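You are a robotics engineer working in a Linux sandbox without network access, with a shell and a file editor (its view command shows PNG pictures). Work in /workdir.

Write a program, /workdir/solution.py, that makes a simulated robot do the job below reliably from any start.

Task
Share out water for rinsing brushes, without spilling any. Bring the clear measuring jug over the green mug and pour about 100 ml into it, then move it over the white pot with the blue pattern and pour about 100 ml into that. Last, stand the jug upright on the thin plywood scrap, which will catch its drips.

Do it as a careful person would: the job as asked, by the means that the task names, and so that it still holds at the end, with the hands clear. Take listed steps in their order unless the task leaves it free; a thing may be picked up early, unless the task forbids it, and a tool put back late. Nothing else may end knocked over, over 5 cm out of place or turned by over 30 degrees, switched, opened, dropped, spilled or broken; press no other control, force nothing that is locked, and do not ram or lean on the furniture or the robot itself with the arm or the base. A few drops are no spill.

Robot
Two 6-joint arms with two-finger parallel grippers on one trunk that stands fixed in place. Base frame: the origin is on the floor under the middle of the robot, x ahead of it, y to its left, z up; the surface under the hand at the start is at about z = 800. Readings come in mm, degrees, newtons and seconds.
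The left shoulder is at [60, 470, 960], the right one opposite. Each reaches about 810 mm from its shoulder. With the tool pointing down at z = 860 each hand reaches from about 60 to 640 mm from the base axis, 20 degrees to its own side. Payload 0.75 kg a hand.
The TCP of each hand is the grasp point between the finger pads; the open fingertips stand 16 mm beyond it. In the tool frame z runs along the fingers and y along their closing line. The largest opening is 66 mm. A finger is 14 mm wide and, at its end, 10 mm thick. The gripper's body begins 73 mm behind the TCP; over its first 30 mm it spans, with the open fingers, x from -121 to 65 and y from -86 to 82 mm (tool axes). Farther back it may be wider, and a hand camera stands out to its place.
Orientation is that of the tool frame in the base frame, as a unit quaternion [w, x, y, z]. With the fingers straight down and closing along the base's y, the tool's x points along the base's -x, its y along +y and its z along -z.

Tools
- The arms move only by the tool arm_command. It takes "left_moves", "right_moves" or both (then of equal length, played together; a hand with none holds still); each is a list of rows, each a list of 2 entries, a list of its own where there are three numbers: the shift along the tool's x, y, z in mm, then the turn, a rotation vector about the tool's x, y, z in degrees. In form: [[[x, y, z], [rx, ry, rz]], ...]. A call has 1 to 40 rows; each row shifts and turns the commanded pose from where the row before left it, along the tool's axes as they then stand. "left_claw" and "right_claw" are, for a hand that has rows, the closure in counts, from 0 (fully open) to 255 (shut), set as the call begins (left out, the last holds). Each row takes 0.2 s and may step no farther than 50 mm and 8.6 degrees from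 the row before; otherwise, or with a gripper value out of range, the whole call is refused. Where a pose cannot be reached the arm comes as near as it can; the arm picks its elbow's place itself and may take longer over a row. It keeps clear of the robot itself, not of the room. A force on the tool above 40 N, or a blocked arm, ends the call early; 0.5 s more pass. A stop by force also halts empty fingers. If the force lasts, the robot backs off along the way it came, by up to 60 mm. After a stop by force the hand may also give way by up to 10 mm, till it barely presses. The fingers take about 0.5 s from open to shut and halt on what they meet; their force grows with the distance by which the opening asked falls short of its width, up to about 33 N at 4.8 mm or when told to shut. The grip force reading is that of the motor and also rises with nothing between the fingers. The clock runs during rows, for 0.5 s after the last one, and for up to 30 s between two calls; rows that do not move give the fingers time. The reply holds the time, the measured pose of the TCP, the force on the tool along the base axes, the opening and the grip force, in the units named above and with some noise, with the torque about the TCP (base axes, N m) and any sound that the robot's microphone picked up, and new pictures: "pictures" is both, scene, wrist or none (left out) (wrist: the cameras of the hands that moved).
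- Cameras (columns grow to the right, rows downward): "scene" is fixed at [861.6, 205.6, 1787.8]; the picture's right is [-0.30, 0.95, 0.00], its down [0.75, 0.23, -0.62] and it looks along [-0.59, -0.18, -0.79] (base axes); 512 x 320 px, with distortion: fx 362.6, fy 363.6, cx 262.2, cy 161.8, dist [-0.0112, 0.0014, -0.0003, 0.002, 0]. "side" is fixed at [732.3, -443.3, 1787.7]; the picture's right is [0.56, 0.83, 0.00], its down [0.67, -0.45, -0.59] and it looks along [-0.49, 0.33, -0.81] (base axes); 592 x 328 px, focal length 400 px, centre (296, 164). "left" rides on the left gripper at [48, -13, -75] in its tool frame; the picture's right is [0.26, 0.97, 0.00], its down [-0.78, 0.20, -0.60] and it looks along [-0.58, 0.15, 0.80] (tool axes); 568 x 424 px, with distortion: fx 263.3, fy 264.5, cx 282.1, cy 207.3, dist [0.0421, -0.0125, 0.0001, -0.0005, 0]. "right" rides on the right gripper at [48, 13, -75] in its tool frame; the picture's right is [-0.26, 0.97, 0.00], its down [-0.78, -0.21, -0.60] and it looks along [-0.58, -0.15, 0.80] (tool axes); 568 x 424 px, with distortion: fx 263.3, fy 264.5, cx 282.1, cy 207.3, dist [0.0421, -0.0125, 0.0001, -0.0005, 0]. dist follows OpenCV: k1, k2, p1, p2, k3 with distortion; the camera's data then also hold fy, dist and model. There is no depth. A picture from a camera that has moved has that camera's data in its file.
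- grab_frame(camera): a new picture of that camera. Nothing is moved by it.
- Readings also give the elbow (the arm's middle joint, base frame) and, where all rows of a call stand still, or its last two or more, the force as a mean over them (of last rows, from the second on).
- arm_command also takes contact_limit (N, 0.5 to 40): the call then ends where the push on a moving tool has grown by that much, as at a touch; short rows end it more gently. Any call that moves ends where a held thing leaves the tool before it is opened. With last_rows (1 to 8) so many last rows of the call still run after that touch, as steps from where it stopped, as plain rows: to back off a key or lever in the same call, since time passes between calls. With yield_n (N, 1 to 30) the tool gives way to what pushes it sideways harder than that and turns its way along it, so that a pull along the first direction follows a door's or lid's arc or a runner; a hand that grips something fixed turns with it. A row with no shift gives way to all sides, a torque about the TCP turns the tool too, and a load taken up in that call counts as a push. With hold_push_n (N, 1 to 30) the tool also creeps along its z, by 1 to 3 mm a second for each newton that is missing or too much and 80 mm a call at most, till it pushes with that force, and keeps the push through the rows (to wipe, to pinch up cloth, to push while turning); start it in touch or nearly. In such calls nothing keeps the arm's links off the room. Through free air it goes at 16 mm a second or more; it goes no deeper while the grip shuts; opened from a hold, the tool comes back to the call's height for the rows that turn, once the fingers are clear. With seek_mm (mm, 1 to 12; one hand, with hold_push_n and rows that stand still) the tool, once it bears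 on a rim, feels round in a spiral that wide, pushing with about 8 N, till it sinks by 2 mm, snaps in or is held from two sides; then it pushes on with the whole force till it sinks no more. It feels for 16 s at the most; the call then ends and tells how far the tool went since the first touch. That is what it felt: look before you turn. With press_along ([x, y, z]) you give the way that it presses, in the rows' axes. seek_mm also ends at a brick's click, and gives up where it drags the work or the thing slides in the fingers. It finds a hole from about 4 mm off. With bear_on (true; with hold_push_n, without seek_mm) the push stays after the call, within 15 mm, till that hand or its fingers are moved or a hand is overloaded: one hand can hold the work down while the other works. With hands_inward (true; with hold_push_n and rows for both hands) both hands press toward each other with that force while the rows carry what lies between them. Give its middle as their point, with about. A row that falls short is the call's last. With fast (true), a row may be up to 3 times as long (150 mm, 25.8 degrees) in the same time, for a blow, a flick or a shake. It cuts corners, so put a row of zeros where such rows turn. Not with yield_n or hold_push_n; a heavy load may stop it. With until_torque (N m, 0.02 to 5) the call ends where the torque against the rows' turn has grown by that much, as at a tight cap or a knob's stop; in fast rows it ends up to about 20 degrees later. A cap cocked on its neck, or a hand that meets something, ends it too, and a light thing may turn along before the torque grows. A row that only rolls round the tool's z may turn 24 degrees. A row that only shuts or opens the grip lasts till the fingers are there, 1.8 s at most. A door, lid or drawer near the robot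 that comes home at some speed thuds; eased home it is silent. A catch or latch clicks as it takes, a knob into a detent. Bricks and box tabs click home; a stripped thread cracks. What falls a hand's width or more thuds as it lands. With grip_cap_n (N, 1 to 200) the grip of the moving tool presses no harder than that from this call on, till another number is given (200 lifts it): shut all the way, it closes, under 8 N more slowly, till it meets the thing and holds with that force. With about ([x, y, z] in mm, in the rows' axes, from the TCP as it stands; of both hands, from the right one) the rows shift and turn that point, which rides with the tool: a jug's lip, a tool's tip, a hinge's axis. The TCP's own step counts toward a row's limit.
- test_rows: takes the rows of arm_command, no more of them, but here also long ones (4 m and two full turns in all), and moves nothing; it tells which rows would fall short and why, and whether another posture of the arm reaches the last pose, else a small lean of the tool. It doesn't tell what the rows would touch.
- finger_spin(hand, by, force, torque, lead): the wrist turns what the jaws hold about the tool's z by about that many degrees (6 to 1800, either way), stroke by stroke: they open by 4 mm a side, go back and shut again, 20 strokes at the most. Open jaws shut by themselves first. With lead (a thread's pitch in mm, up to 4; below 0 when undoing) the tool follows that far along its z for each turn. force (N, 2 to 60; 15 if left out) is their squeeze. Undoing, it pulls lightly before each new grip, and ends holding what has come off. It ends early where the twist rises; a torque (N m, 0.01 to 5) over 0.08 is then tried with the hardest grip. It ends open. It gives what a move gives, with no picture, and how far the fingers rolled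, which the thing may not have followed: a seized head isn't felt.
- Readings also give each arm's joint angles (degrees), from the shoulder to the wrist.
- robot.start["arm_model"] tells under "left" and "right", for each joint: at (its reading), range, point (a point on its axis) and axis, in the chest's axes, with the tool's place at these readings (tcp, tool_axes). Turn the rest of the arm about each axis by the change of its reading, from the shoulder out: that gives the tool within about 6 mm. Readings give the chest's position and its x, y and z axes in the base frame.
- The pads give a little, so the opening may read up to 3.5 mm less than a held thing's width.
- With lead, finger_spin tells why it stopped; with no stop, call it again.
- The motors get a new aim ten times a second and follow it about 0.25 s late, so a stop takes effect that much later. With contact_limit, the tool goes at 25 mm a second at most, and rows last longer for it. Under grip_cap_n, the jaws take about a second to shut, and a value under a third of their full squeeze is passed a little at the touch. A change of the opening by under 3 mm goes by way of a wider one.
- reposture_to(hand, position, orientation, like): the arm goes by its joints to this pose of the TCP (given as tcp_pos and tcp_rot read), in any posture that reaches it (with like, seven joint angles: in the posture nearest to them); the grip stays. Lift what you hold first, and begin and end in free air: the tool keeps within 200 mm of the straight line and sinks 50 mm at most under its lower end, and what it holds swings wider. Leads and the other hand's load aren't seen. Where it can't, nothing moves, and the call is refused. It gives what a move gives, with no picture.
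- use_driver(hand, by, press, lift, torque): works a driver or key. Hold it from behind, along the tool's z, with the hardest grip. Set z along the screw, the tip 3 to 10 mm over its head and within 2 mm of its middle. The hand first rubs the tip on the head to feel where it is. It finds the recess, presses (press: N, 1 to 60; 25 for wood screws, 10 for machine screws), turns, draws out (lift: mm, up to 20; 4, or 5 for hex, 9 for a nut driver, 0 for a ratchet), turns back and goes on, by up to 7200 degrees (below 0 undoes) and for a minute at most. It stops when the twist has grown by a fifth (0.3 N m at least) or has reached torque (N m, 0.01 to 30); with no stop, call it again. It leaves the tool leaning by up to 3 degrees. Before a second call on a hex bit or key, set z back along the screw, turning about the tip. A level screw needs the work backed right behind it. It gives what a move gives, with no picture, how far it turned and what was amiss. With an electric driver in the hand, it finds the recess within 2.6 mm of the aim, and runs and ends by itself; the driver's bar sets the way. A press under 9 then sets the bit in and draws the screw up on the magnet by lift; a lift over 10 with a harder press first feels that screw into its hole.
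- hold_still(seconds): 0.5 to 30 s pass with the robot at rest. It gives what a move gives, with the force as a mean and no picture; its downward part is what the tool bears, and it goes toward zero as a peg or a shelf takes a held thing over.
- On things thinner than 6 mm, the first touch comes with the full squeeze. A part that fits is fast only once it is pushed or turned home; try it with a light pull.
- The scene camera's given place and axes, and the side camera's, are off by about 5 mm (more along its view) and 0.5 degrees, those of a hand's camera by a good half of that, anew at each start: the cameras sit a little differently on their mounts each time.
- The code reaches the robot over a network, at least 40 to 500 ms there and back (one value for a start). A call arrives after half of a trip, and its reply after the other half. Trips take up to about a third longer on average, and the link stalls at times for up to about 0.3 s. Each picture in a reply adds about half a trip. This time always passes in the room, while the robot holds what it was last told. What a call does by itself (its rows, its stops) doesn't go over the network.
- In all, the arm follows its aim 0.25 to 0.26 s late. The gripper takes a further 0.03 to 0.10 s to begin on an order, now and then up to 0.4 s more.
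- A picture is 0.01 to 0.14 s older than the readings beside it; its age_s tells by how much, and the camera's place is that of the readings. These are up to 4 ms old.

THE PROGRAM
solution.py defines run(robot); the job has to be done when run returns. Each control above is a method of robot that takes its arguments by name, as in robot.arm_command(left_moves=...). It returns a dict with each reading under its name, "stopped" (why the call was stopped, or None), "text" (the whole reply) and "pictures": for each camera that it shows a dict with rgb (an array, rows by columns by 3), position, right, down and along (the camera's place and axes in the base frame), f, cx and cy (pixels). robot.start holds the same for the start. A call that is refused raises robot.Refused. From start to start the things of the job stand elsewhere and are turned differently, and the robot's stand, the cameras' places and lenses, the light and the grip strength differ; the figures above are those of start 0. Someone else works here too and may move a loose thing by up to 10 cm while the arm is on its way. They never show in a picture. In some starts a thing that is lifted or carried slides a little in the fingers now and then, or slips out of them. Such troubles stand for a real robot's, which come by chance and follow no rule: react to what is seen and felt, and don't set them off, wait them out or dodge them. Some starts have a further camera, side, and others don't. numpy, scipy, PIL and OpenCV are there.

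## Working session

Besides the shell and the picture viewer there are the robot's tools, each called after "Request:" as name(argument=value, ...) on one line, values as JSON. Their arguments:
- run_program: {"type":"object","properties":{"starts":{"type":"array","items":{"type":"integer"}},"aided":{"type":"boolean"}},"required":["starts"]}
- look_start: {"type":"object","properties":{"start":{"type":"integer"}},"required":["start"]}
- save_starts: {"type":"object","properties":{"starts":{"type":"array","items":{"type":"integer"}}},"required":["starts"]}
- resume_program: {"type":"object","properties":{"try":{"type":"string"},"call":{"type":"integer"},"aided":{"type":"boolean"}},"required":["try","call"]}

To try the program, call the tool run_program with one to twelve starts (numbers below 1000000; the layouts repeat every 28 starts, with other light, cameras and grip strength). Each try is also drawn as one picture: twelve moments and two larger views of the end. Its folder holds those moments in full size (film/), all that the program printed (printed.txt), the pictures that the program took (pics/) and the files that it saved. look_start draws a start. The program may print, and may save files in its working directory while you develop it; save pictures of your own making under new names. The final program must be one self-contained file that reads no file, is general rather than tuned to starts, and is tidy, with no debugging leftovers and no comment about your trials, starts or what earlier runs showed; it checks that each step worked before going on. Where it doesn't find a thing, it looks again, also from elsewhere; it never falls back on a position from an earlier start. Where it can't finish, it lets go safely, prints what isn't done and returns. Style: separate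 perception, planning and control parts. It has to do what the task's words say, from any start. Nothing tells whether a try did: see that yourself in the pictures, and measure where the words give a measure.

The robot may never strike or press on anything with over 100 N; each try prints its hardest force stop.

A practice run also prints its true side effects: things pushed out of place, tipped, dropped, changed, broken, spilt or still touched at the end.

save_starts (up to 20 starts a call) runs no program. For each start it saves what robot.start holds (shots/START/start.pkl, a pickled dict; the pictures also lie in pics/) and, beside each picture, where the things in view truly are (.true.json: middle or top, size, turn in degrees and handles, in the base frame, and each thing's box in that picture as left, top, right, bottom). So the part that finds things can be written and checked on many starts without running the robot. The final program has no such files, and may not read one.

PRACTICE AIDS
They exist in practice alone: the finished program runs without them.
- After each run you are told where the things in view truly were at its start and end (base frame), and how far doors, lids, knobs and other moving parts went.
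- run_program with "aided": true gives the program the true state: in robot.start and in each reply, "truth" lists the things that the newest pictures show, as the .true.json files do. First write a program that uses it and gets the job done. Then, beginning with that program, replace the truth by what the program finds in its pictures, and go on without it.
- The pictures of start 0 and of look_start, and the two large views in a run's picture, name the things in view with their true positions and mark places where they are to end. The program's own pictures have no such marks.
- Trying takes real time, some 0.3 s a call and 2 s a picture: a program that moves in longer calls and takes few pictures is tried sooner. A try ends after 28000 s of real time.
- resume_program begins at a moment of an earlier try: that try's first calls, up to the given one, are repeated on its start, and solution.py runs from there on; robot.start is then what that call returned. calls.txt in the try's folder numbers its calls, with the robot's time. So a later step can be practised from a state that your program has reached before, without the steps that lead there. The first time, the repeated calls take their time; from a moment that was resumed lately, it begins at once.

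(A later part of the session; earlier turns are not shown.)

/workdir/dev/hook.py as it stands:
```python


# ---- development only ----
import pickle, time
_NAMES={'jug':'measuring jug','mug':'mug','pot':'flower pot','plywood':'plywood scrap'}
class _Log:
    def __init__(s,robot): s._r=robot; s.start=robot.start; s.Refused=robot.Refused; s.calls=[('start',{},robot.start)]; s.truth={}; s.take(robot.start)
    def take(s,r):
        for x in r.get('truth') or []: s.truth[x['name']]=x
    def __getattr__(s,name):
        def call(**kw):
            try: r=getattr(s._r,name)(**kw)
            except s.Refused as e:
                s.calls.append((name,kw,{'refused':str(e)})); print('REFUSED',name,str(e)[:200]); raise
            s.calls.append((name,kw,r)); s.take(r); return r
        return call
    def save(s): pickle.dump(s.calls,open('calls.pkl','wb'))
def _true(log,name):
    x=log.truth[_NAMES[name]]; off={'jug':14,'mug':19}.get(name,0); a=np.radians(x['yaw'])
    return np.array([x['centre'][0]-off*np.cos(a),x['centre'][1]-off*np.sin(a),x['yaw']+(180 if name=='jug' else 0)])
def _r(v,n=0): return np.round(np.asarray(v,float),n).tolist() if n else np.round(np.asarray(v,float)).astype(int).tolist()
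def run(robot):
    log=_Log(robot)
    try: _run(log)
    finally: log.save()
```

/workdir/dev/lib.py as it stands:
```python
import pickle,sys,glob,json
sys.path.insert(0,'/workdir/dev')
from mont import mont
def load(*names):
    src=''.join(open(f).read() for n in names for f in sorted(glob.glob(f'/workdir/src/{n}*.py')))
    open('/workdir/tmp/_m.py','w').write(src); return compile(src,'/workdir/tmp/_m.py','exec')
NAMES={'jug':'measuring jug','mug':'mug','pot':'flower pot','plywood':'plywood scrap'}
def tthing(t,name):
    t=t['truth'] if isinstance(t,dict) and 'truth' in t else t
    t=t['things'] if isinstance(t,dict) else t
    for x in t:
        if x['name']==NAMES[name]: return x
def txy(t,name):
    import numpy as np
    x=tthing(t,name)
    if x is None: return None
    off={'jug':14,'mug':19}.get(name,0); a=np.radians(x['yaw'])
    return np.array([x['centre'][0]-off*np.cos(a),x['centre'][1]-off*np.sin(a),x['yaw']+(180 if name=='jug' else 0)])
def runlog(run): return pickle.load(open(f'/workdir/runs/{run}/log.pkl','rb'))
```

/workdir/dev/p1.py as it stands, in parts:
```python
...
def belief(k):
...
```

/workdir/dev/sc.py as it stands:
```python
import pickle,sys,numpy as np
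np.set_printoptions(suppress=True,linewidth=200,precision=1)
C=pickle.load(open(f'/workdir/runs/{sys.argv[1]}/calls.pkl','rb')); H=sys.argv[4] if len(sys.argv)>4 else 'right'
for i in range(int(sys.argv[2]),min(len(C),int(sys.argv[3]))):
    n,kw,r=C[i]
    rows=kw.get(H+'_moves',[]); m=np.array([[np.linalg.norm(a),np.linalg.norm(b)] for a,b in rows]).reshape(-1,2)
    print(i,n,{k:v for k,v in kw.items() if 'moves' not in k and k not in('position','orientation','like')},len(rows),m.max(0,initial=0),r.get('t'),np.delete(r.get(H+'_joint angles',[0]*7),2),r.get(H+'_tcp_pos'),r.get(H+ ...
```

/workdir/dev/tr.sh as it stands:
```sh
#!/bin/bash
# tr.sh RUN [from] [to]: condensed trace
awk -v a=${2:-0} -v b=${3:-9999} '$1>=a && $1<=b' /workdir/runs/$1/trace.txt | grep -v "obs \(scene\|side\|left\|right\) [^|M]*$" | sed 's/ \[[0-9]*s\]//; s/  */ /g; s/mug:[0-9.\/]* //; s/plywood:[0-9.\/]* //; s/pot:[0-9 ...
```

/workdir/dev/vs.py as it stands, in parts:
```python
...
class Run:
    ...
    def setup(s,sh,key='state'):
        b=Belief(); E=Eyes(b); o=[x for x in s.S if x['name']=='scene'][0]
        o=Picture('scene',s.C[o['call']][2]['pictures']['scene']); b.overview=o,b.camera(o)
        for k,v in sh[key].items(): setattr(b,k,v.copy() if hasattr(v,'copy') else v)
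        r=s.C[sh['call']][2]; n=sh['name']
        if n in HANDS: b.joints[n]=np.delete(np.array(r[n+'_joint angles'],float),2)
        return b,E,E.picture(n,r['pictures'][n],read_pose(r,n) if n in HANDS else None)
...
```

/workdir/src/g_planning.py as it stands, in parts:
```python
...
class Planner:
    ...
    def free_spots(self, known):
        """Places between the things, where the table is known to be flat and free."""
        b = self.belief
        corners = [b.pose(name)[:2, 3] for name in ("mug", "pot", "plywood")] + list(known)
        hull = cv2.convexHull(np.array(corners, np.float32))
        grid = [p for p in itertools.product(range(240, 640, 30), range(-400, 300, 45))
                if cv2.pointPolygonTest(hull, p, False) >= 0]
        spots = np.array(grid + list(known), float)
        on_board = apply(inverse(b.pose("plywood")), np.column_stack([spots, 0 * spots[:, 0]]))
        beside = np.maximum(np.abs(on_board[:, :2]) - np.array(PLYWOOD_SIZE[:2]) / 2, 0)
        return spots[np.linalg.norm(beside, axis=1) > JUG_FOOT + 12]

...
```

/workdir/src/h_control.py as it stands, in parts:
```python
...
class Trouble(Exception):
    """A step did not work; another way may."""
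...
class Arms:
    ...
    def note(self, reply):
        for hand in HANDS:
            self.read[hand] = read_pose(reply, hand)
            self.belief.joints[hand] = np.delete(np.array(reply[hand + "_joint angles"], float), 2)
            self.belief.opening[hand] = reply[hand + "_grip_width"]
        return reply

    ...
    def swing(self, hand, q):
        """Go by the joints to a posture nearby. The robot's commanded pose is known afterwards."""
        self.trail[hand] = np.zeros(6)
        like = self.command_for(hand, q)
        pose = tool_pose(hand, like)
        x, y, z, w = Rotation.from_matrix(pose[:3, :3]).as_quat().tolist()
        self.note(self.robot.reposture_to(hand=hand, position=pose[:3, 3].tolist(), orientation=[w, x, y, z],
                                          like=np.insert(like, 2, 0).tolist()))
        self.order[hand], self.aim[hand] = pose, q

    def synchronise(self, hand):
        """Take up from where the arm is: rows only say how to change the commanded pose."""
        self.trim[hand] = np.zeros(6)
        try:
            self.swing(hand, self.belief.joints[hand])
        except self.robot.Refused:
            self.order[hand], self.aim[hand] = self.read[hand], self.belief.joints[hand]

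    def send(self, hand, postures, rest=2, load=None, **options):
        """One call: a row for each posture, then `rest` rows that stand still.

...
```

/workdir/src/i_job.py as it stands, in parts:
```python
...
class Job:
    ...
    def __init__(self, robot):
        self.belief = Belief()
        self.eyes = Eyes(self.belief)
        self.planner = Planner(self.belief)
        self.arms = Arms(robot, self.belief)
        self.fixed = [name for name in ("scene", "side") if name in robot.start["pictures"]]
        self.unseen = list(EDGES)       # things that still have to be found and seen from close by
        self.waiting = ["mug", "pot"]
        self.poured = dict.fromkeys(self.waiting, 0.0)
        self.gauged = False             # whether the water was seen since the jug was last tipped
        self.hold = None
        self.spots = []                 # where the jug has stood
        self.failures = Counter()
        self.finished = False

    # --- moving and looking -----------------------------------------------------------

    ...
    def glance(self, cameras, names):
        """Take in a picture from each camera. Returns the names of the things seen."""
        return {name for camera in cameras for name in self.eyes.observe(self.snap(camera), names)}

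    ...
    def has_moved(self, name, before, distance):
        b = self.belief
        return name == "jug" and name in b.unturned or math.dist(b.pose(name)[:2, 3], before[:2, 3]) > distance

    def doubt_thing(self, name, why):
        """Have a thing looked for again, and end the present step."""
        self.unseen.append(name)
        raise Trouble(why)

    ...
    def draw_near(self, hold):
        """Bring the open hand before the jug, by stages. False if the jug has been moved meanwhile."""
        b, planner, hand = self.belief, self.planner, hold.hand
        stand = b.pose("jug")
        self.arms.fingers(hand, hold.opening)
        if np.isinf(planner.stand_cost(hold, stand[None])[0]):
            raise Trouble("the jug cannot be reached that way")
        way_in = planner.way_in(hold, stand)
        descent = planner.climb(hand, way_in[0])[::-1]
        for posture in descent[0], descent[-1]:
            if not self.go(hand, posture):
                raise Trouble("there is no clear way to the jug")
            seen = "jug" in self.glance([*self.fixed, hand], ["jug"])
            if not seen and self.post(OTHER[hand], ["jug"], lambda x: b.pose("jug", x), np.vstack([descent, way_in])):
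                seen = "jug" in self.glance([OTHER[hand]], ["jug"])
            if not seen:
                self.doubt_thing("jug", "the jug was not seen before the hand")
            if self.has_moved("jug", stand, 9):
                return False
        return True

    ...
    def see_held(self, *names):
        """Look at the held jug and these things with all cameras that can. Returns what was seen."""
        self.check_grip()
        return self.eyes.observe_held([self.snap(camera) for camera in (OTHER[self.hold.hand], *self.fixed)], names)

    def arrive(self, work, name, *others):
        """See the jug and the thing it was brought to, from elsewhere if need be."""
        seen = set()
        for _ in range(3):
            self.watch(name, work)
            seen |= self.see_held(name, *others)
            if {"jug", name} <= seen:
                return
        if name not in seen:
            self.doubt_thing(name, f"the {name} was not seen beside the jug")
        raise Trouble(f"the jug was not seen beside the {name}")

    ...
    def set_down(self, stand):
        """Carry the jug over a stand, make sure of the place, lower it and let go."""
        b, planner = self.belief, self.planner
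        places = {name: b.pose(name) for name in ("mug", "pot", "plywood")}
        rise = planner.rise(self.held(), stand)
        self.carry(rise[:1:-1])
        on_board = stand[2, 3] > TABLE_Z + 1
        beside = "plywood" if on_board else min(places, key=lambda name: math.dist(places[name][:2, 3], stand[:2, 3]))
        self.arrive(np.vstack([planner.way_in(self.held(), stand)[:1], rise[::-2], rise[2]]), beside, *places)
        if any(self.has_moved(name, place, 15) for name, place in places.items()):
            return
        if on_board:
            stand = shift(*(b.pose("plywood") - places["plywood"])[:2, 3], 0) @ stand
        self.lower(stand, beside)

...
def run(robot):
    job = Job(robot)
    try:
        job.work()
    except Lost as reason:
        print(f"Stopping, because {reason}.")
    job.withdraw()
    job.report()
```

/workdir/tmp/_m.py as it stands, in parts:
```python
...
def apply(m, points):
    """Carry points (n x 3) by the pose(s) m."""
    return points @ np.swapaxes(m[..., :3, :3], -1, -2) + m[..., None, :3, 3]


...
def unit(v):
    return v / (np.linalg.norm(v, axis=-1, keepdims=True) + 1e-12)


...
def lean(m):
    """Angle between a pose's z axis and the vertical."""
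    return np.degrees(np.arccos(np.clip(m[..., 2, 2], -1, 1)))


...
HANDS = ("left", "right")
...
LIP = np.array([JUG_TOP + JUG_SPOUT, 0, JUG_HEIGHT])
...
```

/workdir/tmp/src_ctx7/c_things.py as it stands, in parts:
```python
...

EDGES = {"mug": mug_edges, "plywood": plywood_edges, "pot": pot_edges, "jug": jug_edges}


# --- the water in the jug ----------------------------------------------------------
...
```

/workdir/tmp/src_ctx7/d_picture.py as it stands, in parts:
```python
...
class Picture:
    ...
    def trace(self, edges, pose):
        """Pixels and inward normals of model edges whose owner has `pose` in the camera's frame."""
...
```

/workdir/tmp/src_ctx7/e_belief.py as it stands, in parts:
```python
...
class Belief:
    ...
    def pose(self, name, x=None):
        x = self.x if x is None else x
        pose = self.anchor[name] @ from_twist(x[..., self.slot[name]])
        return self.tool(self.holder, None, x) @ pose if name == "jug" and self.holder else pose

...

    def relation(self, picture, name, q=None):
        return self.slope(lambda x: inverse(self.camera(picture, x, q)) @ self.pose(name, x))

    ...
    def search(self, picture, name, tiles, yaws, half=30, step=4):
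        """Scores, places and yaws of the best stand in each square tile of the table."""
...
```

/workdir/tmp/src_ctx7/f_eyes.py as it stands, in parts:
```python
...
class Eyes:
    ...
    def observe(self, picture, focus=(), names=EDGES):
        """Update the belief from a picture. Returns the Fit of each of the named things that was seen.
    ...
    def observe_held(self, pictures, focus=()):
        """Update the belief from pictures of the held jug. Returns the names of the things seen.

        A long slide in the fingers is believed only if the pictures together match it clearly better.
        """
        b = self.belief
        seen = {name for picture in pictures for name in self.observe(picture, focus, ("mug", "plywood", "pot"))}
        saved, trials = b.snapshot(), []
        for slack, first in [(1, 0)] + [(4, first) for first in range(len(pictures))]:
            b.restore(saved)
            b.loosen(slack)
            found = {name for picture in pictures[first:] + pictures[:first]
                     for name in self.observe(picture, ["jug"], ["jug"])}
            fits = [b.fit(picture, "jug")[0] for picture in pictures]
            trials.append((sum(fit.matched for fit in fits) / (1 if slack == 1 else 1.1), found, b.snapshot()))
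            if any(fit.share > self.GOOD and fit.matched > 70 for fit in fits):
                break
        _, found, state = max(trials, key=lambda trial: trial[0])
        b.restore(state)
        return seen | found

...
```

```bash
cd /workdir; dev/tr.sh 038_start93 20 110 | cut -c1-220; grep -n "left the tool" runs/038_start93/calls.txt | cut -c1-300
```

```text
 20 water None
 21 t= 46 post(right,[jug],f) -> True
 22 water 306
 23 t= 52 post(right,[jug],f) -> True
 24 water 306
 25 t= 56 post(right,[jug],f) -> True
 26 water 302
 27 t= 60 next_leg([mug,pot],[[357.5,-107.2]],None,f) -> Leg(rHw1#27,['mug', 'pot'],[358, -107, 800, -90],spot)
 27 t= 60 pick_up(rHw1#27) !! Trouble: the right arm was stopped: stopped in row 16 (right hand): the held thing left the tool; the commanded pose is now the measured one slide=[2, 0, -3, 0, -1, 0] w=
 27 t= 60 sight_jug(rHw1#27) -> True
 27 t= 60 post(right,[jug],f) -> True
 32 t= 74 draw_near(rHw1#27) -> True
 52 t= 115 find(jug)
 54 t= 120 inspect(jug) -> True
 54 t= 120 post(right,[jug],f) -> True
 57 t= 129 next_leg([mug,pot],[[357.4,-106.8]],None,f) -> Leg(rHw-1#20,['mug', 'pot'],[390, -85, 800, 0],spot)
 57 t= 129 pick_up(rHw-1#20) slide=[0, 0, -3, 2, -2, -3] w=9.5
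 57 t= 129 sight_jug(rHw-1#20) -> True
 57 t= 129 post(right,[jug],f) -> True
 60 t= 140 draw_near(rHw-1#20) -> True
 81 obs scene jug:0.84/117 | lean 0.7 true 1 err [7, -1, -1] slid [-1, 0, 0, 1, -2, -4]
 82 t= 183 next_leg([mug,pot],[[357.4,-106.8],[310.9,-117.3]],rHw-1#held,f) -> Leg(rHw-1#held,['mug', 'pot'],[390, -85, 800, 0],spot)
 82 t= 183 serve(mug) slide=[0, 1, -4, -2, 0, -7] w=9.4
 82 t= 183 carry(a(3, 6)) -> 0
 83 t= 188 arrive(a(6, 6),mug)
 83 t= 188 post(left,[jug,mug],f,a(6, 6)) -> True
 85 obs scene jug:0.86/117 | lean 1.3 true 0 err [6, -1, -1] slid [1, 1, -1, 2, 1, 2]
 86 t= 194 pour(mug,10,-0.3) -> 64.1 vol=204 poured={'mug': 101, 'pot': 0}
 86 t= 194 tip(mug,10,0,52.0,[22,4.0])
 87 t= 199 take_aim(mug,10,52.0) slide=[0, 0, -3, -1, 0, -6] w=9.5
 88 obs scene jug:0.68/106 | lean 51.0 true 51 err [8, 0, 0] slid [-1, 0, 1, -4, 0, -5]
 89 t= 200 tip(mug,10,52.0,56.0,[8,1.8])
 90 t= 204 tip(mug,10,56.0,63.1,[3,0.7])
 93 obs scene jug:0.78/110 | lean 62.7 true 63 err [7, 0, 0] slid [0, 0, 1, -1, -1, -1]
 94 t= 212 tip(mug,10,63.1,64.1,[3,0.7])
 97 obs scene jug:0.86/108 | lean 64.1 true 65 err [7, 0, 0] slid [0, 0, 0, 0, 0, 0]
 98 t= 220 tip(mug,10,64.1,52.0,[22,4.0])
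 100 t= 224 upright(a(21, 6))
 103 t= 232 gauge() vol=203 poured={'mug': 102, 'pot': 0}
 103 obs left jug:0.84/76 | lean 0.8 true 1 err [6, 0, -1] slid [0, 0, -1, 1, 1, 0]
 103 water 202
 104 t= 233 next_leg([pot],[[357.4,-106.8],[310.9,-117.3]],rHw-1#held,f) -> Leg(rHw-1#held,['pot'],[390, -85, 800, 0],spot)
 104 t= 233 serve(pot) slide=[-1, 1, -4, -7, 1, -9] w=9.5
 104 t= 233 carry(a(2, 6)) -> 0
 107 t= 246 arrive(a(6, 6),pot)
 107 t= 246 post(left,[jug,pot],f,a(6, 6)) -> True
 109 obs scene jug:0.88/103 | lean 0.8 true 1 err [7, 0, -2] slid [0, -1, 0, -1, 0, 1]
 110 t= 252 pour(pot,330,-0.3) -> 72.3 vol=100 poured={'mug': 102, 'pot': 103}
 110 t= 252 tip(pot,330,0,58.5,[22,4.0])
```

View /workdir/runs/038_start93/film.png

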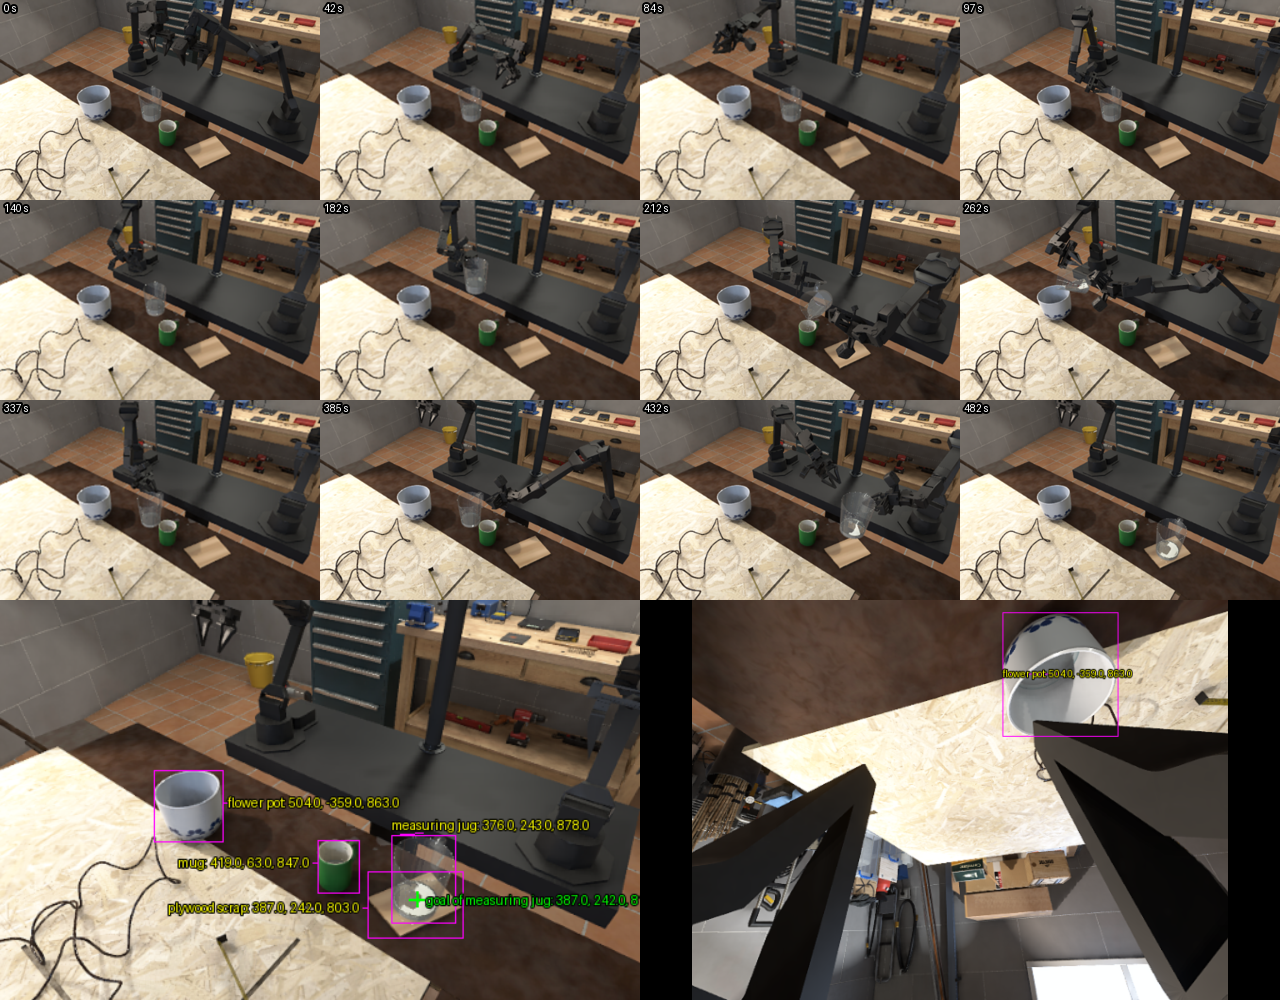

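```bash
cd /workdir/dev; python sc.py 038_start93 38 56; python - <<'E'
import pickle
C=pickle.load(open('/workdir/runs/038_start93/calls.pkl','rb'))
for i,c in enumerate(C[38:58],38):
    r=c[2]
    if r.get('stopped') or 'sound' in r.get('text','') or 'thud' in r.get('text',''): print(i,r.get('text')[:900])
    for t in r.get('truth') or []:
        if 'jug' in t['name']: print(i,t)
E
sed -n 1,200p /workdir/runs/038_start93/trace.txt | awk '$1>=36 && $1<=60' | cut -c1-200
```

```text
38 arm_command {} 9 [25.8  4.9] 91.6 [  19.1    5.9  114.7   65.    86.8 -124.1] [298.7, -195.8, 1021.5] [0.7, 2.4, 5.4] 30.0  
39 grab_frame {'camera': 'scene'} 0 [0. 0.] None [0 0 0 0 0 0] None None None  
40 arm_command {'pictures': 'wrist'} 1 [0. 0.] 92.5 [  19.1    5.9  114.7   65.    86.8 -124.1] [298.6, -195.9, 1021.3] [1.2, 2.1, 5.4] 30.0  
41 arm_command {} 7 [1. 0.] 94.8 [  19.1    6.3  114.7   65.    86.9 -124.1] [298.8, -195.9, 1019.4] [-6.4, -1.1, 1.3] 30.0  
42 arm_command {} 9 [25.3  0.6] 97.1 [  19.1   18.9  119.8   68.    78.3 -140.4] [306.0, -193.0, 920.6] [1.4, 0.5, 5.7] 30.0  
43 grab_frame {'camera': 'scene'} 0 [0. 0.] None [0 0 0 0 0 0] None None None  
44 arm_command {'pictures': 'wrist'} 1 [0. 0.] 98.0 [  19.1   18.9  119.8   68.    78.3 -140.4] [306.0, -193.1, 920.4] [1.9, 0.1, 5.7] 30.0  
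45 arm_command {} 11 [6.1 0.2] 101.2 [  24.1   20.6  121.6   73.1   73.4 -142.1] [292.1, -165.6, 903.7] [0.8, -2.0, 5.4] 30.0  
46 arm_command {} 9 [4.6 0.1] 103.6 [  26.7   21.8  122.    75.9   71.3 -143.4] [285.3, -151.6, 895.4] [1.1, -3.1, 5.5] 30.0  
47 arm_command {'right_claw': 255} 5 [0. 0.] 105.4 [  26.7   21.9  122.    75.9   71.3 -143.6] [285.2, -151.2, 895.2] [-4.7, -6.1, 7.5] 10.2  
48 arm_command {} 6 [1.6 0.6] 107.1 [  26.7   21.9  121.9   76.    71.3 -144.3] [285.4, -150.7, 895.2] [-0.1, -4.0, -1.5] 9.5  
49 arm_command {} 13 [6.8 1.1] 110.3 [  26.8   18.4  122.8   76.2   71.3 -143.8] [284.7, -150.8, 913.4] [14.2, 6.0, -13.7] 9.4  
50 arm_command {} 22 [8.2 0.4] 114.0 [  26.8    5.   118.    71.1   77.5 -129.1] [279.2, -152.5, 1013.4] [3.7, 0.6, 6.4] 0.1 stopped in row 16 (right hand): the held thing left the tool; the commanded pose is now the measured one 
51 reposture_to {'hand': 'right'} 0 [0. 0.] 114.8 [  26.8    5.1  118.1   71.5   77.4 -130.3] [279.8, -152.0, 1014.0] [4.4, 1.0, -6.6] 0.1  
52 arm_command {} 25 [21.2  7. ] 120.4 [ -0.1 -35.5  95.1  -0.1 100.2  -0.1] [262.1, -470.5, 1202.7] [2.7, 2.1, -9.2] 0.1  
53 grab_frame {'camera': 'scene'} 0 [0. 0.] None [0 0 0 0 0 0] None None None  
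54 arm_command {'right_claw': 0} 5 [0. 0.] 122.6 [ -0.4 -35.6  95.1   0.  100.2  -0.1] [261.4, -471.5, 1203.8] [4.3, 2.7, -1.5] 66.1  
55 arm_command {} 26 [27.4  6.9] 128.6 [ 77.2  26.   66.  -30.4 111.6 -67. ] [241.3, -94.9, 1035.4] [-3.0, -17.1, -4.6] 66.1  
38 {'name': 'measuring jug', 'centre': [338.0, -114.0, 872.0], 'size': [173.0, 120.0, 145.0], 'yaw': -151.0, 'tilt': 0, 'foot_top_z': [800.0, 945.0], 'handles': [[268.0, -153.0, 880.0]]}
39 {'name': 'measuring jug', 'centre': [338.0, -114.0, 872.0], 'size': [173.0, 120.0, 145.0], 'yaw': -151.0, 'tilt': 0, 'foot_top_z': [800.0, 945.0], 'handles': [[268.0, -153.0, 880.0]]}
40 {'name': 'measuring jug', 'centre': [338.0, -114.0, 872.0], 'size': [173.0, 120.0, 145.0], 'yaw': -151.0, 'tilt': 0, 'foot_top_z': [800.0, 945.0], 'handles': [[268.0, -153.0, 880.0]]}
41 {'name': 'measuring jug', 'centre': [338.0, -114.0, 872.0], 'size': [173.0, 120.0, 145.0], 'yaw': -151.0, 'tilt': 0, 'foot_top_z': [800.0, 945.0], 'handles': [[268.0, -153.0, 880.0]]}
42 {'name': 'measuring jug', 'centre': [338.0, -114.0, 872.0], 'size': [173.0, 120.0, 145.0], 'yaw': -151.0, 'tilt': 0, 'foot_top_z': [800.0, 945.0], 'handles': [[268.0, -153.0, 880.0]]}
43 {'name': 'measuring jug', 'centre': [338.0, -114.0, 872.0], 'size': [173.0, 120.0, 145.0], 'yaw': -151.0, 'tilt': 0, 'foot_top_z': [800.0, 945.0], 'handles': [[268.0, -153.0, 880.0]]}
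44 {'name': 'measuring jug', 'centre': [338.0, -114.0, 872.0], 'size': [173.0, 120.0, 145.0], 'yaw': -151.0, 'tilt': 0, 'foot_top_z': [800.0, 945.0], 'handles': [[268.0, -153.0, 880.0]]}
45 {'name': 'measuring jug', 'centre': [338.0, -114.0, 872.0], 'size': [173.0, 120.0, 145.0], 'yaw': -151.0, 'tilt': 0, 'foot_top_z': [800.0, 945.0], 'handles': [[268.0, -153.0, 880.0]]}
46 {'name': 'measuring jug', 'centre': [338.0, -112.0, 872.0], 'size': [173.0, 120.0, 145.0], 'yaw': -151.0, 'tilt': 0, 'foot_top_z': [800.0, 945.0], 'handles': [[267.0, -151.0, 880.0]]}
47 {'name': 'measuring jug', 'centre': [337.0, -112.0, 873.0], 'size': [173.0, 120.0, 145.0], 'yaw': -151.0, 'tilt': 0, 'foot_top_z': [800.0, 945.0], 'handles': [[266.0, -151.0, 880.0]]}
48 {'name': 'measuring jug', 'centre': [337.0, -112.0, 873.0], 'size': [173.0, 120.0, 145.0], 'yaw': -151.0, 'tilt': 0, 'foot_top_z': [800.0, 945.0], 'handles': [[266.0, -151.0, 880.0]]}
49 {'name': 'measuring jug', 'centre': [337.0, -112.0, 892.0], 'size': [173.0, 120.0, 145.0], 'yaw': -151.0, 'tilt': 1, 'foot_top_z': [818.0, 965.0], 'handles': [[266.0, -150.0, 899.0]]}
50 t: 114.0
left_tcp_pos: [261.3, 471.9, 1207.5]
left_tcp_rot: [0.182, -0.001, 0.983, 0.004]
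left_contact_force: [1.4, -0.6, 0.5]
left_moment: [0.02, -0.03, -0.05]
left_grip_width: 65.9
left_grip_force: 0.0
left_joint angles: [-0.1, -35.7, 0.0, 94.4, -0.5, 100.4, -0.2]
left_elbow: [-67.4, 469.6, 1237.3]
right_tcp_pos: [279.2, -152.5, 1013.4]
right_tcp_rot: [-0.326, 0.736, -0.387, -0.45]
right_contact_force: [3.7, 0.6, 6.4]
right_moment: [0.0, 0.15, 0.35]
right_grip_width: 0.1
right_grip_force: 23.5
right_joint angles: [26.8, 5.0, 0.0, 118.0, 71.1, 77.5, -129.1]
right_elbow: [134.9, -431.4, 1253.8]
right joints allow a turn about the tool's z of: [300.0, -40.0]
chest position: [-0.0, -0.0, 960.1]
chest axes: [[1.0, 0.0, 0.0], [0.0, 1.0, 0.0], [0.0, 0.0, 1.0]]
stopped in row 16 (right hand): the held thing left the tool; the commanded pose is now the measured one
50 {'name': 'measuring jug', 'centre': [292.0, -126.0, 872.0], 'size': [173.0, 120.0, 145.0], 'yaw': -145.0, 'tilt': 0, 'foot_top_z': [800.0, 945.0], 'handles': [[226.0, -171.0, 880.0]]}
51 {'name': 'measuring jug', 'centre': [292.0, -126.0, 872.0], 'size': [173.0, 120.0, 145.0], 'yaw': -145.0, 'tilt': 0, 'foot_top_z': [800.0, 945.0], 'handles': [[226.0, -171.0, 880.0]]}
52 {'name': 'measuring jug', 'centre': [292.0, -126.0, 872.0], 'size': [173.0, 120.0, 145.0], 'yaw': -145.0, 'tilt': 0, 'foot_top_z': [800.0, 945.0], 'handles': [[226.0, -171.0, 880.0]]}
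53 {'name': 'measuring jug', 'centre': [292.0, -126.0, 872.0], 'size': [173.0, 120.0, 145.0], 'yaw': -145.0, 'tilt': 0, 'foot_top_z': [800.0, 945.0], 'handles': [[226.0, -171.0, 880.0]]}
54 {'name': 'measuring jug', 'centre': [292.0, -126.0, 872.0], 'size': [173.0, 120.0, 145.0], 'yaw': -145.0, 'tilt': 0, 'foot_top_z': [800.0, 945.0], 'handles': [[226.0, -171.0, 880.0]]}
55 {'name': 'measuring jug', 'centre': [292.0, -126.0, 872.0], 'size': [173.0, 120.0, 145.0], 'yaw': -145.0, 'tilt': 0, 'foot_top_z': [800.0, 945.0], 'handles': [[226.0, -171.0, 880.0]]}
56 {'name': 'measuring jug', 'centre': [292.0, -126.0, 872.0], 'size': [173.0, 120.0, 145.0], 'yaw': -145.0, 'tilt': 0, 'foot_top_z': [800.0, 945.0], 'handles': [[226.0, -171.0, 880.0]]}
57 {'name': 'measuring jug', 'centre': [292.0, -126.0, 872.0], 'size': [173.0, 120.0, 145.0], 'yaw': -145.0, 'tilt': 0, 'foot_top_z': [800.0, 945.0], 'handles': [[226.0, -171.0, 880.0]]}
  39             obs scene mug:0.92/91 plywood:0.91/70 pot:0.92/72 jug:0.88/121
  40             obs right mug:0.63/54 plywood:0.85/48 jug:0.82/75
  43             obs scene mug:0.92/91 plywood:0.91/70 pot:0.92/71 jug:0.88/121
  44             obs right plywood:0.91/47 jug:0.67/43
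  52 t=  115 find(jug) [1s]
  54 t=  120   inspect(jug) -> True [1s]
  54 t=  120     post(right,[jug],f) -> True [0s]
  56             obs right mug:0.67/36 jug:0.77/104
  57 t=  129 next_leg([mug,pot],[[357.4,-106.8]],None,f) -> Leg(rHw-1#20,['mug', 'pot'],[390, -85, 800, 0],spot) [1s]
  57 t=  129 pick_up(rHw-1#20) [1s] slide=[0, 0, -3, 2, -2, -3] w=9.5
  57 t=  129   sight_jug(rHw-1#20) -> True [0s]
  57 t=  129     post(right,[jug],f) -> True [0s]
  59             obs right mug:0.72/50 plywood:0.79/61 jug:0.78/137
  60 t=  140   draw_near(rHw-1#20) -> True [1s]
```

```bash
cd /workdir; sed -n 48,56p runs/038_start93/calls.txt | cut -c1-160; cat > solution.py <<'E'
def run(robot):
    print(robot.start["text"][:60], robot.start["right_grip_width"])
    robot.hold_still(seconds=2)
E
```

```text
48 107.1 s arm_command
49 110.3 s arm_command
50 114.0 s arm_command
51 114.8 s reposture_to
52 120.4 s arm_command
53 120.4 s grab_frame
54 122.6 s arm_command
55 128.6 s arm_command
56 129.3 s arm_command
```

Request:
resume_program(try="038_start93", call=53, aided=true)

```text
start 93: the program ran to its end; ended at 124 s after 1 calls; force stops 0; side effects: jug tipped; jug is still touched; picture: runs/039_start93/film.png
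truly, at the start (base frame, mm): measuring jug middle [338.0, -114.0, 872.0], turned -151.0 degrees; mug middle [419.0, 63.0, 847.0], turned 172.0 degrees; flower pot middle [504.0, -359.0, 863.0], turned -104.0 degrees; plywood scrap middle [387.0, 242.0, 803.0], turned 152.0 degrees
truly, at the end (base frame, mm): measuring jug middle [244.0, -556.0, 1163.0], turned 91.0 degrees; mug middle [419.0, 63.0, 847.0], turned 172.0 degrees; flower pot middle [504.0, -359.0, 863.0], turned -104.0 degrees; plywood scrap middle [387.0, 242.0, 803.0], turned 152.0 degrees
truly, parts that move: measuring tape hook slides from 0 (shut) to 50 (open) mm: 50 at the start, 50 to 50 on the way, 50 at the end; measuring tape slides from 0 (shut) to 50 (open) mm: 50 at the start, 44 to 50 on the way, 50 at the end
taken 10.0
```

```bash
cd /workdir/dev; cat > sl.py <<'E'
import sys,re,glob,pickle
import numpy as np
for run in [r for a in sys.argv[1:] for r in sorted(glob.glob(f'/workdir/runs/{a}*'))]:
    try: L=open(run+'/trace.txt').read().split('\n'); C=pickle.load(open(run+'/calls.pkl','rb'))
    except FileNotFoundError: continue
    F={h:np.median([c[2][h+'_grip_force'] for c in C if c[2].get(h+'_grip_force',0)>8] or [0]) for h in('left','right')}
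    out=[]
    for l in L:
        m=re.search(r'pick_up\((\w)(\w)w(-?1)#(\d+)',l)
        if m:
            i=int(m[4]); k=i%14; 
            pitch='R' if m[2]=='R' else ([16,22,28,28][k%4] if k<8 else [16,22,28][(k-8)%3])
            out.append(f"| {m[1]}{m[3]}p{pitch}")
        m=re.search(r'(pick_up|take_aim|serve)\(.*slide=\[(.*?)\]',l)
        if m:
            s=[int(x) for x in m[2].split(',')]; out.append(f"{m[1][0]}({s[0]},{s[1]},{s[2]};{s[3]},{s[5]})")
    print(run.split('/')[-1][:3],run.split('start')[-1],f"F {F['left']:.0f}/{F['right']:.0f}",*out)
E
python sl.py 034 035 037 038
```

```text
034 57 F 0/21 | r1p16 p(2,0,-6;-1,-1) s(4,1,-2;-1,-1) t(3,1,-2;-2,-2) s(2,0,-2;-3,-2) t(2,0,-1;-5,-1)
034 58 F 0/26 | r-1p22 p(0,0,-4;-1,1) s(0,0,-4;-1,2) t(0,0,-4;0,1) s(-2,0,-3;0,0) t(-1,0,-3;-1,1)
034 64 F 22/22 | r1p28 p(-1,-2,5;2,-1) | l1p16 p(-1,0,4;2,-4) s(0,-1,5;-3,-7) t(-1,1,4;2,-6) | r1p22 p(0,8,-5;-15,-16) | r1p22 p(1,0,-3;2,-3) s(1,0,-2;-2,-5) t(1,0,-2;-1,-5)
034 67 F 33/33 | l1p16 p(1,-1,-3;0,-1) s(3,-1,-2;-1,-2) t(2,-1,-2;1,-1) | r1p22 p(0,-1,-4;-2,-4) s(-1,-1,-4;-4,-9) t(-1,-1,-4;-4,-9) | r1p28 p(-1,-1,2;4,-3) s(1,0,4;-9,-11) t(0,0,3;-4,-6)
034 72 F 22/22 | l1p16 p(2,0,-3;-1,-2) s(3,0,-2;0,-2) t(2,0,-3;0,-2) | r1p22 p(0,-1,-4;0,-4) s(0,-1,-4;0,-5) t(0,-1,-4;0,-5)
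034 74 F 33/33 | r1p28 p(0,0,3;1,-2) | l1p16 p(0,0,4;1,-3) s(0,0,3;1,-5) t(0,0,3;1,-5) | r-1p28 p(2,-1,-2;1,-2) s(2,-1,-2;1,-2) | r-1p28 p(2,0,-3;0,2) s(1,0,-3;0,0) t(0,0,-3;-1,0)
034 75 F 0/32 | r1p28 p(-1,-1,3;1,-2) s(-1,-1,2;0,-2) t(-2,-1,2;0,0) s(0,-1,2;0,-4) t(-1,-1,2;0,-3)
034 90 F 29/29 | r1p28 p(-2,0,3;0,0) | l1p16 p(0,-1,4;0,-5) s(0,-2,4;2,-7) t(0,-1,4;2,-5) | r1p22 p(2,0,-3;2,-1) s(1,-1,-2;1,-1) t(1,-1,-2;2,-1)
035 76 F 33/33 | r-1p22 p(2,0,-3;0,0) s(2,0,-3;1,0) t(2,0,-3;0,0) s(2,0,-3;0,-1) t(1,0,-3;0,0) | l-1p28 p(-5,-13,2;-11,1)
035 77 F 0/23 | r1p16 p(-3,-6,7;-29,-10)
035 78 F 33/33 | r1p28 p(-2,-1,2;-1,0) | l1p28 p(0,0,3;3,-3) s(0,0,3;3,-1) t(0,0,4;3,-2) | r1p28 p(1,0,-3;1,-3) s(1,-1,-3;1,-4) t(1,-1,-2;1,-4) | l-1p28 p(-1,-1,3;0,-1)
035 79 F 0/24 | r1p28 p(-1,-1,3;2,-3) s(0,-2,4;-11,-7) t(-1,-2,2;-4,-4) s(2,-1,4;-20,-14) t(1,-1,4;-15,-11)
035 80 F 33/33 | r1p22 p(0,0,2;2,0) s(-2,0,1;-5,7) t(0,1,3;-1,1) s(2,-1,2;-1,-1) t(0,0,3;-2,2) | l1p28 p(0,0,3;1,-2)
035 81 F 0/28 | r-1p22 p(-1,0,2;0,1) s(1,1,4;0,3) t(0,0,3;0,1) s(1,-1,3;-2,-2) t(1,0,3;1,0)
035 82 F 31/31 | r1p28 p(4,-2,-1;-4,-6) | l1p28 p(-2,0,3;2,-1) s(-1,0,0;-4,-2) t(-1,-2,2;0,-4) | r1p28 p(2,-1,-2;2,0) s(3,-1,-1;-1,-2) t(3,-2,-1;0,-1)
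035 83 F 0/33 | r1p28 p(2,0,-3;1,-1) s(2,0,-2;3,-4) t(2,0,-2;3,-3) s(2,0,-2;1,-3) s(1,-1,-2;-1,-2) t(1,-1,-2;0,-4)
035 87 F 24/24 | r1pR p(-1,0,3;1,0) | r1pR p(0,0,-2;1,0) | r1p28 p(-1,-1,3;0,-2) s(-1,-1,3;0,-3) t(-1,-1,3;-1,-3) s(2,1,5;-12,-12) t(2,0,5;-9,-9) | l1p28 p(1,-1,4;-1,-7)
035 89 F 0/28 | r-1p22 | r-1p28 p(1,4,4;-4,-5)
037 77 F 0/23 | r1p16 | r1p16 p(1,-1,7;-3,1) s(5,1,4;-21,-5) t(3,1,3;-18,-5) | r1p28 p(-1,-1,2;-1,-3) s(1,1,2;-10,-11) t(3,0,4;-7,-10)
037 84 F 0/32 | r1p28 | r1pR | r1p28 p(-1,0,3;-1,-2) s(1,-1,4;-5,-8) t(1,0,4;-4,-7) s(3,3,5;-7,-12) | r1p28 p(-1,-1,3;1,-2) s(0,-1,5;5,-10) t(0,0,3;0,-3)
037 85 F 0/33 | r1p22 | r1p22 p(0,0,-4;-1,1) s(0,0,-4;-1,-2) t(0,0,-4;1,-1) s(0,-1,-3;-12,-4) t(-1,0,-4;-9,-4)
037 86 F 0/22 | r-1p16 | r-1p16 p(2,0,-5;-1,3) s(3,-1,-3;0,1) t(2,-1,-3;-1,1) s(1,1,-3;0,1) t(1,0,-3;-1,1)
037 88 F 33/33 | r-1p16 | r-1p16 p(1,0,-4;0,1) s(2,0,-3;-2,0) t(2,0,-3;-2,0) s(3,-2,-2;-7,-1) t(3,-2,-2;-6,-1) | l1p28 p(3,0,-1;-1,0)
037 89 F 0/28 | r1pR | r1pR p(0,0,0;1,0) | r-1p22 p(0,-1,4;1,-1) s(1,-1,4;1,-2) t(0,-1,4;3,-2) s(2,-1,4;1,-4) t(1,0,4;2,-1)
037 91 F 20/20 | r-1p22 | r-1p22 p(3,1,-6;1,0) s(4,0,-2;0,1) t(3,0,-2;-1,1) s(4,0,-2;-2,1) t(3,1,-2;0,1) | l1p28 p(-2,0,2;-1,0)
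037 92 F 23/23 | r1p28 | r1p28 p(-1,-2,3;1,-1) | l1p28 p(-1,0,3;1,-2) s(-2,-1,3;1,-2) t(-1,-1,3;1,-2) | r1p28 p(3,0,-3;-1,-1) s(2,1,-2;-2,-2) t(2,1,-2;-1,-2)
038 100 F 28/28 | l1p28 p(2,0,-3;-1,0) s(2,-1,-3;2,-2) t(2,-1,-3;2,-2) | l-1p28 p(2,-1,-3;-1,1) s(2,0,-3;1,-1) t(2,-1,-3;1,0) | r1p28 p(1,-1,-3;-1,-3) s(0,-1,-3;-1,-6) t(0,-1,-3;0,-6)
038 93 F 30/30 | r1p28 p(2,0,-3;0,0) | r-1p28 p(0,0,-3;2,-3) s(0,1,-4;-2,-7) t(0,0,-3;-1,-6) s(-1,1,-4;-7,-9) t(-2,1,-4;-6,-10) | l-1p28 p(-1,0,3;1,-4)
038 94 F 0/21 | r1pR p(0,0,1;3,0) | r1p28 p(-4,-2,8;-7,-4) s(1,-2,4;-6,-8) t(-1,-2,3;-7,-6) s(1,-1,5;-9,-9) s(2,-1,3;-13,-11) t(2,0,4;-11,-10)
038 95 F 0/33 | r1p22 p(1,-1,-4;-1,0) s(1,0,-3;-1,1) s(3,-1,-2;-5,0) t(3,0,-2;-5,0) s(3,-2,-2;-11,-2) t(3,-2,-1;-10,-2)
038 96 F 20/20 | r1p28 p(-4,-1,7;-2,-2) | l1p28 p(-4,0,5;-1,-2) s(-2,-2,3;-1,-5) t(-2,-2,2;-1,-2) | r1p28 p(3,0,-2;0,-1) s(2,-1,-2;-1,-1) t(2,-1,-2;-1,-1)
038 97 F 33/33 | r1pR p(-1,0,-1;-1,1) | l1p28 p(4,-2,-2;-3,-2) s(4,-2,-2;-2,-4) t(3,-2,-2;-1,-6) | r1p28 p(1,0,-5;-2,-6) s(-1,0,-4;-4,-9) t(0,0,-4;-3,-8)
038 98 F 0/33 | r1p28 p(1,0,-4;0,-3) s(2,-1,-3;1,-4) t(2,-1,-3;1,-5) s(2,-1,-3;1,-4) s(1,-1,-2;-1,-4) t(1,0,-3;0,-5)
038 99 F 29/29 | r-1p22 p(2,1,-3;-1,1) s(1,0,-3;0,-1) t(1,0,-3;0,0) s(1,0,-3;-1,1) s(-2,4,-4;-17,-12) t(-3,2,-5;-9,-8) | l-1p28 p(-5,8,1;-6,-2)
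```

```bash
cd /workdir/dev; cat > lp.py <<'E'
# lp.py RUN...: true lip place over the target while pouring (along, across, up from rim)
from vs import *
import glob
for run in [r for a in sys.argv[1:] for r in sorted(glob.glob(f'/workdir/runs/{a}*'))]:
    name=run.split('/')[-1]
    try: R=Run(name)
    except FileNotFoundError: continue
    C=pickle.load(open(run+'/calls.pkl','rb')); truth={}; T=[]
    for c in C:
        for x in c[2].get('truth') or []: truth[x['name']]=x
        T.append(dict(truth))
    out=[]; last=None
    for sh in R.S:
        if sh['kind']!='obs' or not sh['after']['holder'] or sh['name'] not in HANDS: continue
        b,E,p=R.setup(sh,'after'); J=b.pose('jug')
        if lean(J)<60 or not T[sh['call']]: continue
        t=T[sh['call']]; err=apply(J,np.array([[-14.3,0,72.5]]))[0]-t['measuring jug']['centre']; lip=apply(J,LIP[None])[0]-err
        m=t['mug']; a=np.radians(m['yaw']); mug=np.array(m['centre'][:2])-19*np.array([np.cos(a),np.sin(a)]); pot=np.array(t['flower pot']['centre'][:2])
        k,c,h=min((('m',mug,895),('p',pot,925)),key=lambda z:math.dist(z[1],lip[:2]))
        d=unit(J[:2,2]); r=lip[:2]-c
        out.append(f"{k}({r@d:.0f},{np.cross([*d,0],[*r,0])[2]:.0f},{lip[2]-h:.0f})")
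    print(name,*out)
E
python lp.py 038 037
```

```text
038_start100 m(-6,-2,26) m(-6,0,27) p(-15,-3,25) p(-15,-3,28)
038_start93 m(-10,2,29) m(-10,1,28) p(-14,3,30) p(-16,2,28)
038_start94 m(-6,0,30) m(-6,1,29) p(-17,2,23) p(-17,-0,25) p(-15,-1,28)
038_start95 m(-9,-1,26) m(-8,-0,28) p(-15,-1,30) p(-16,-2,30)
038_start96 m(-7,-2,28) m(-7,-2,27) p(-17,-2,27) p(-16,-1,28)
038_start97 m(-4,-3,26) m(-5,-2,26) p(-17,1,28) p(-19,0,27)
038_start98 m(-7,0,26) m(-6,1,26) p(-14,-1,27) p(-16,-0,27)
038_start99 m(-5,-1,28) m(-5,-2,28) p(-16,-0,29) p(-15,-1,29)
037_start77 m(-8,-1,26) m(-7,-0,26) p(-20,5,23) p(-18,-1,25) p(-17,-2,28) p(-17,-3,29)
037_start84 m(-8,-2,29) m(-6,-2,29) p(-16,1,25) p(-16,0,28)
037_start85 m(-6,-2,27) m(-7,-3,27) p(-14,-2,28) p(-14,-2,28)
037_start86 m(-5,-1,27) m(-6,1,29) p(-14,-6,24) p(-13,-1,26)
037_start88 m(-10,-1,26) m(-8,-1,27) p(-16,-0,25) p(-16,-0,26)
037_start89 m(-8,5,26) m(-7,4,26) p(-18,4,25) p(-15,3,27)
037_start91 m(-6,-2,27) m(-6,-0,30) p(-16,0,27) p(-13,0,30)
037_start92 m(-7,-2,27) m(-8,-0,25) p(-14,1,31) p(-15,-0,30)
```

```bash
cd /workdir; python - <<'E'
def sub(f,a,b):
    s=open('src/'+f).read(); assert s.count(a)==1,(f,a,s.count(a)); open('src/'+f,'w').write(s.replace(a,b))
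sub('h_control.py','''        self.note(self.robot.reposture_to(hand=hand, position=pose[:3, 3].tolist(), orientation=[w, x, y, z],
                                          like=np.insert(like, 2, 0).tolist()))
        self.order[hand], self.aim[hand] = pose, q
''','''        try:
            reply = self.note(self.robot.reposture_to(hand=hand, position=pose[:3, 3].tolist(),
                                                      orientation=[w, x, y, z], like=np.insert(like, 2, 0).tolist()))
        except self.robot.Refused as refusal:
            raise Trouble(f"the {hand} arm cannot swing there: {refusal}") from refusal
        if reply["stopped"]:
            self.order[hand], self.aim[hand] = self.read[hand], self.belief.joints[hand]
            raise Trouble(f"the {hand} arm was stopped: {reply['stopped']}")
        self.order[hand], self.aim[hand] = pose, q
''')
sub('h_control.py','''        try:
            self.swing(hand, self.belief.joints[hand])
        except self.robot.Refused:
            self.order[hand], self.aim[hand] = self.read[hand], self.belief.joints[hand]
''','''        self.order[hand], self.aim[hand] = self.read[hand], self.belief.joints[hand]
        with contextlib.suppress(Trouble):
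            self.swing(hand, self.belief.joints[hand])
''')
sub('c_things.py','''EDGES = {"mug": mug_edges, "plywood": plywood_edges, "pot": pot_edges, "jug": jug_edges}
''','''EDGES = {"mug": mug_edges, "plywood": plywood_edges, "pot": pot_edges, "jug": jug_edges}
STANDING = ("mug", "plywood", "pot")    # the things that the robot never moves
''')
sub('f_eyes.py','''self.observe(picture, focus, ("mug", "plywood", "pot"))}''','''self.observe(picture, focus, STANDING)}''')
sub('g_planning.py','''for name in ("mug", "pot", "plywood")] + list(known)''','''for name in STANDING] + list(known)''')
sub('i_job.py','''    def doubt_thing(self, name, why):''','''    def places(self):
        return {name: self.belief.pose(name) for name in STANDING}

    def any_moved(self, places):
        return any(self.has_moved(name, place, 15) for name, place in places.items())

    def doubt_thing(self, name, why):''')
sub('i_job.py','''False if the jug has been moved meanwhile."""
        b, planner, hand = self.belief, self.planner, hold.hand
        stand = b.pose("jug")
''','''False if something has been moved meanwhile."""
        b, planner, hand = self.belief, self.planner, hold.hand
        stand, places = b.pose("jug"), self.places()
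''')
sub('i_job.py','''            seen = "jug" in self.glance([*self.fixed, hand], ["jug"])
''','''            seen = "jug" in self.glance(self.fixed, EDGES) | self.glance([hand], ["jug"])
''')
sub('i_job.py','''            if self.has_moved("jug", stand, 9):''','''            if self.has_moved("jug", stand, 9) or self.any_moved(places):''')
sub('i_job.py','''    def arrive(self, work, name, *others):''','''    def arrive(self, work, name):''')
sub('i_job.py','''self.see_held(name, *others)''','''self.see_held(*STANDING)''')
sub('i_job.py','''        b, planner = self.belief, self.planner
        places = {name: b.pose(name) for name in ("mug", "pot", "plywood")}
''','''        b, planner, places = self.belief, self.planner, self.places()
''')
sub('i_job.py','''rise[2]]), beside, *places)
        if any(self.has_moved(name, place, 15) for name, place in places.items()):''','''rise[2]]), beside)
        if self.any_moved(places):''')
sub('i_job.py','''            self.hold = None
            self.unseen.append("jug")

    def work''','''            self.hold = None
            self.unseen.append("jug")
            if self.gauged and self.waiting:    # the fall may have cost water
                self.belief.volume, self.gauged = None, False

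    def work''')
sub('i_job.py','''    except Lost as reason:
''','''    except Exception as reason:     # whatever the reason, the jug has to be put down
''')
E
cat > dev/lint.py <<'E'
import ast,collections,builtins,symtable
src=''.join(open(f).read() for f in sorted(__import__('glob').glob('/workdir/src/[a-z]_*.py')))
t=ast.parse(src); use=collections.Counter()
for n in ast.walk(t):
    if isinstance(n,ast.Name) and isinstance(n.ctx,ast.Load): use[n.id]+=1
    if isinstance(n,ast.Attribute) and isinstance(n.ctx,ast.Load): use[n.attr]+=1
for n in ast.walk(t):
    if isinstance(n,(ast.FunctionDef,ast.ClassDef)) and not use[n.name] and not n.name.startswith('__'): print('unused def',n.name)
    if isinstance(n,ast.Name) and isinstance(n.ctx,ast.Store) and not use[n.id] and n.id!='_': print('unused name',n.id,n.lineno)
    if isinstance(n,ast.Attribute) and isinstance(n.ctx,ast.Store) and not use[n.attr]: print('unused attr',n.attr,n.lineno)
    if isinstance(n,ast.alias) and not use[n.asname or n.name]: print('unused import',n.name)
    if isinstance(n,ast.FunctionDef):
        loads={m.id for m in ast.walk(n) if isinstance(m,ast.Name) and isinstance(m.ctx,ast.Load)}
        for m in ast.walk(n):
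            if isinstance(m,ast.Name) and isinstance(m.ctx,ast.Store) and m.id not in loads and m.id!='_': print('unused local',n.name,m.id)
        for a in n.args.args:
            if a.arg not in loads and a.arg!='self': print('unused arg',n.name,a.arg)
top=symtable.symtable(src,'s','exec'); G={s.get_name() for s in top.get_symbols() if s.is_assigned() or s.is_imported()}|set(dir(builtins))
def walk(tb):
    for s in tb.get_symbols():
        if s.is_global() and s.is_referenced() and s.get_name() not in G: print('undefined',s.get_name(),tb.get_name())
    for c in tb.get_children(): walk(c)
walk(top)
for i,l in enumerate(src.split('\n'),1):
    if len(l)>120 or l!=l.rstrip(): print('long',i,len(l),l[:60])
E
python dev/lint.py; dev/build.sh hook.py y1.py
```

```text
unused arg pot_edges plain
unused arg plywood_edges plain
unused def run
unused def tilt_doubt
```

```bash
cd /workdir; python - <<'E'
s=open('src/e_belief.py').read()
a=s.index('    def tilt_doubt'); b=s.index('    def relation')
open('src/e_belief.py','w').write(s[:a]+s[b:])
E
grep -n tilt_doubt dev/y1.py dev/hook.py; dev/build.sh hook.py y1.py
```

```text
(no output)
```

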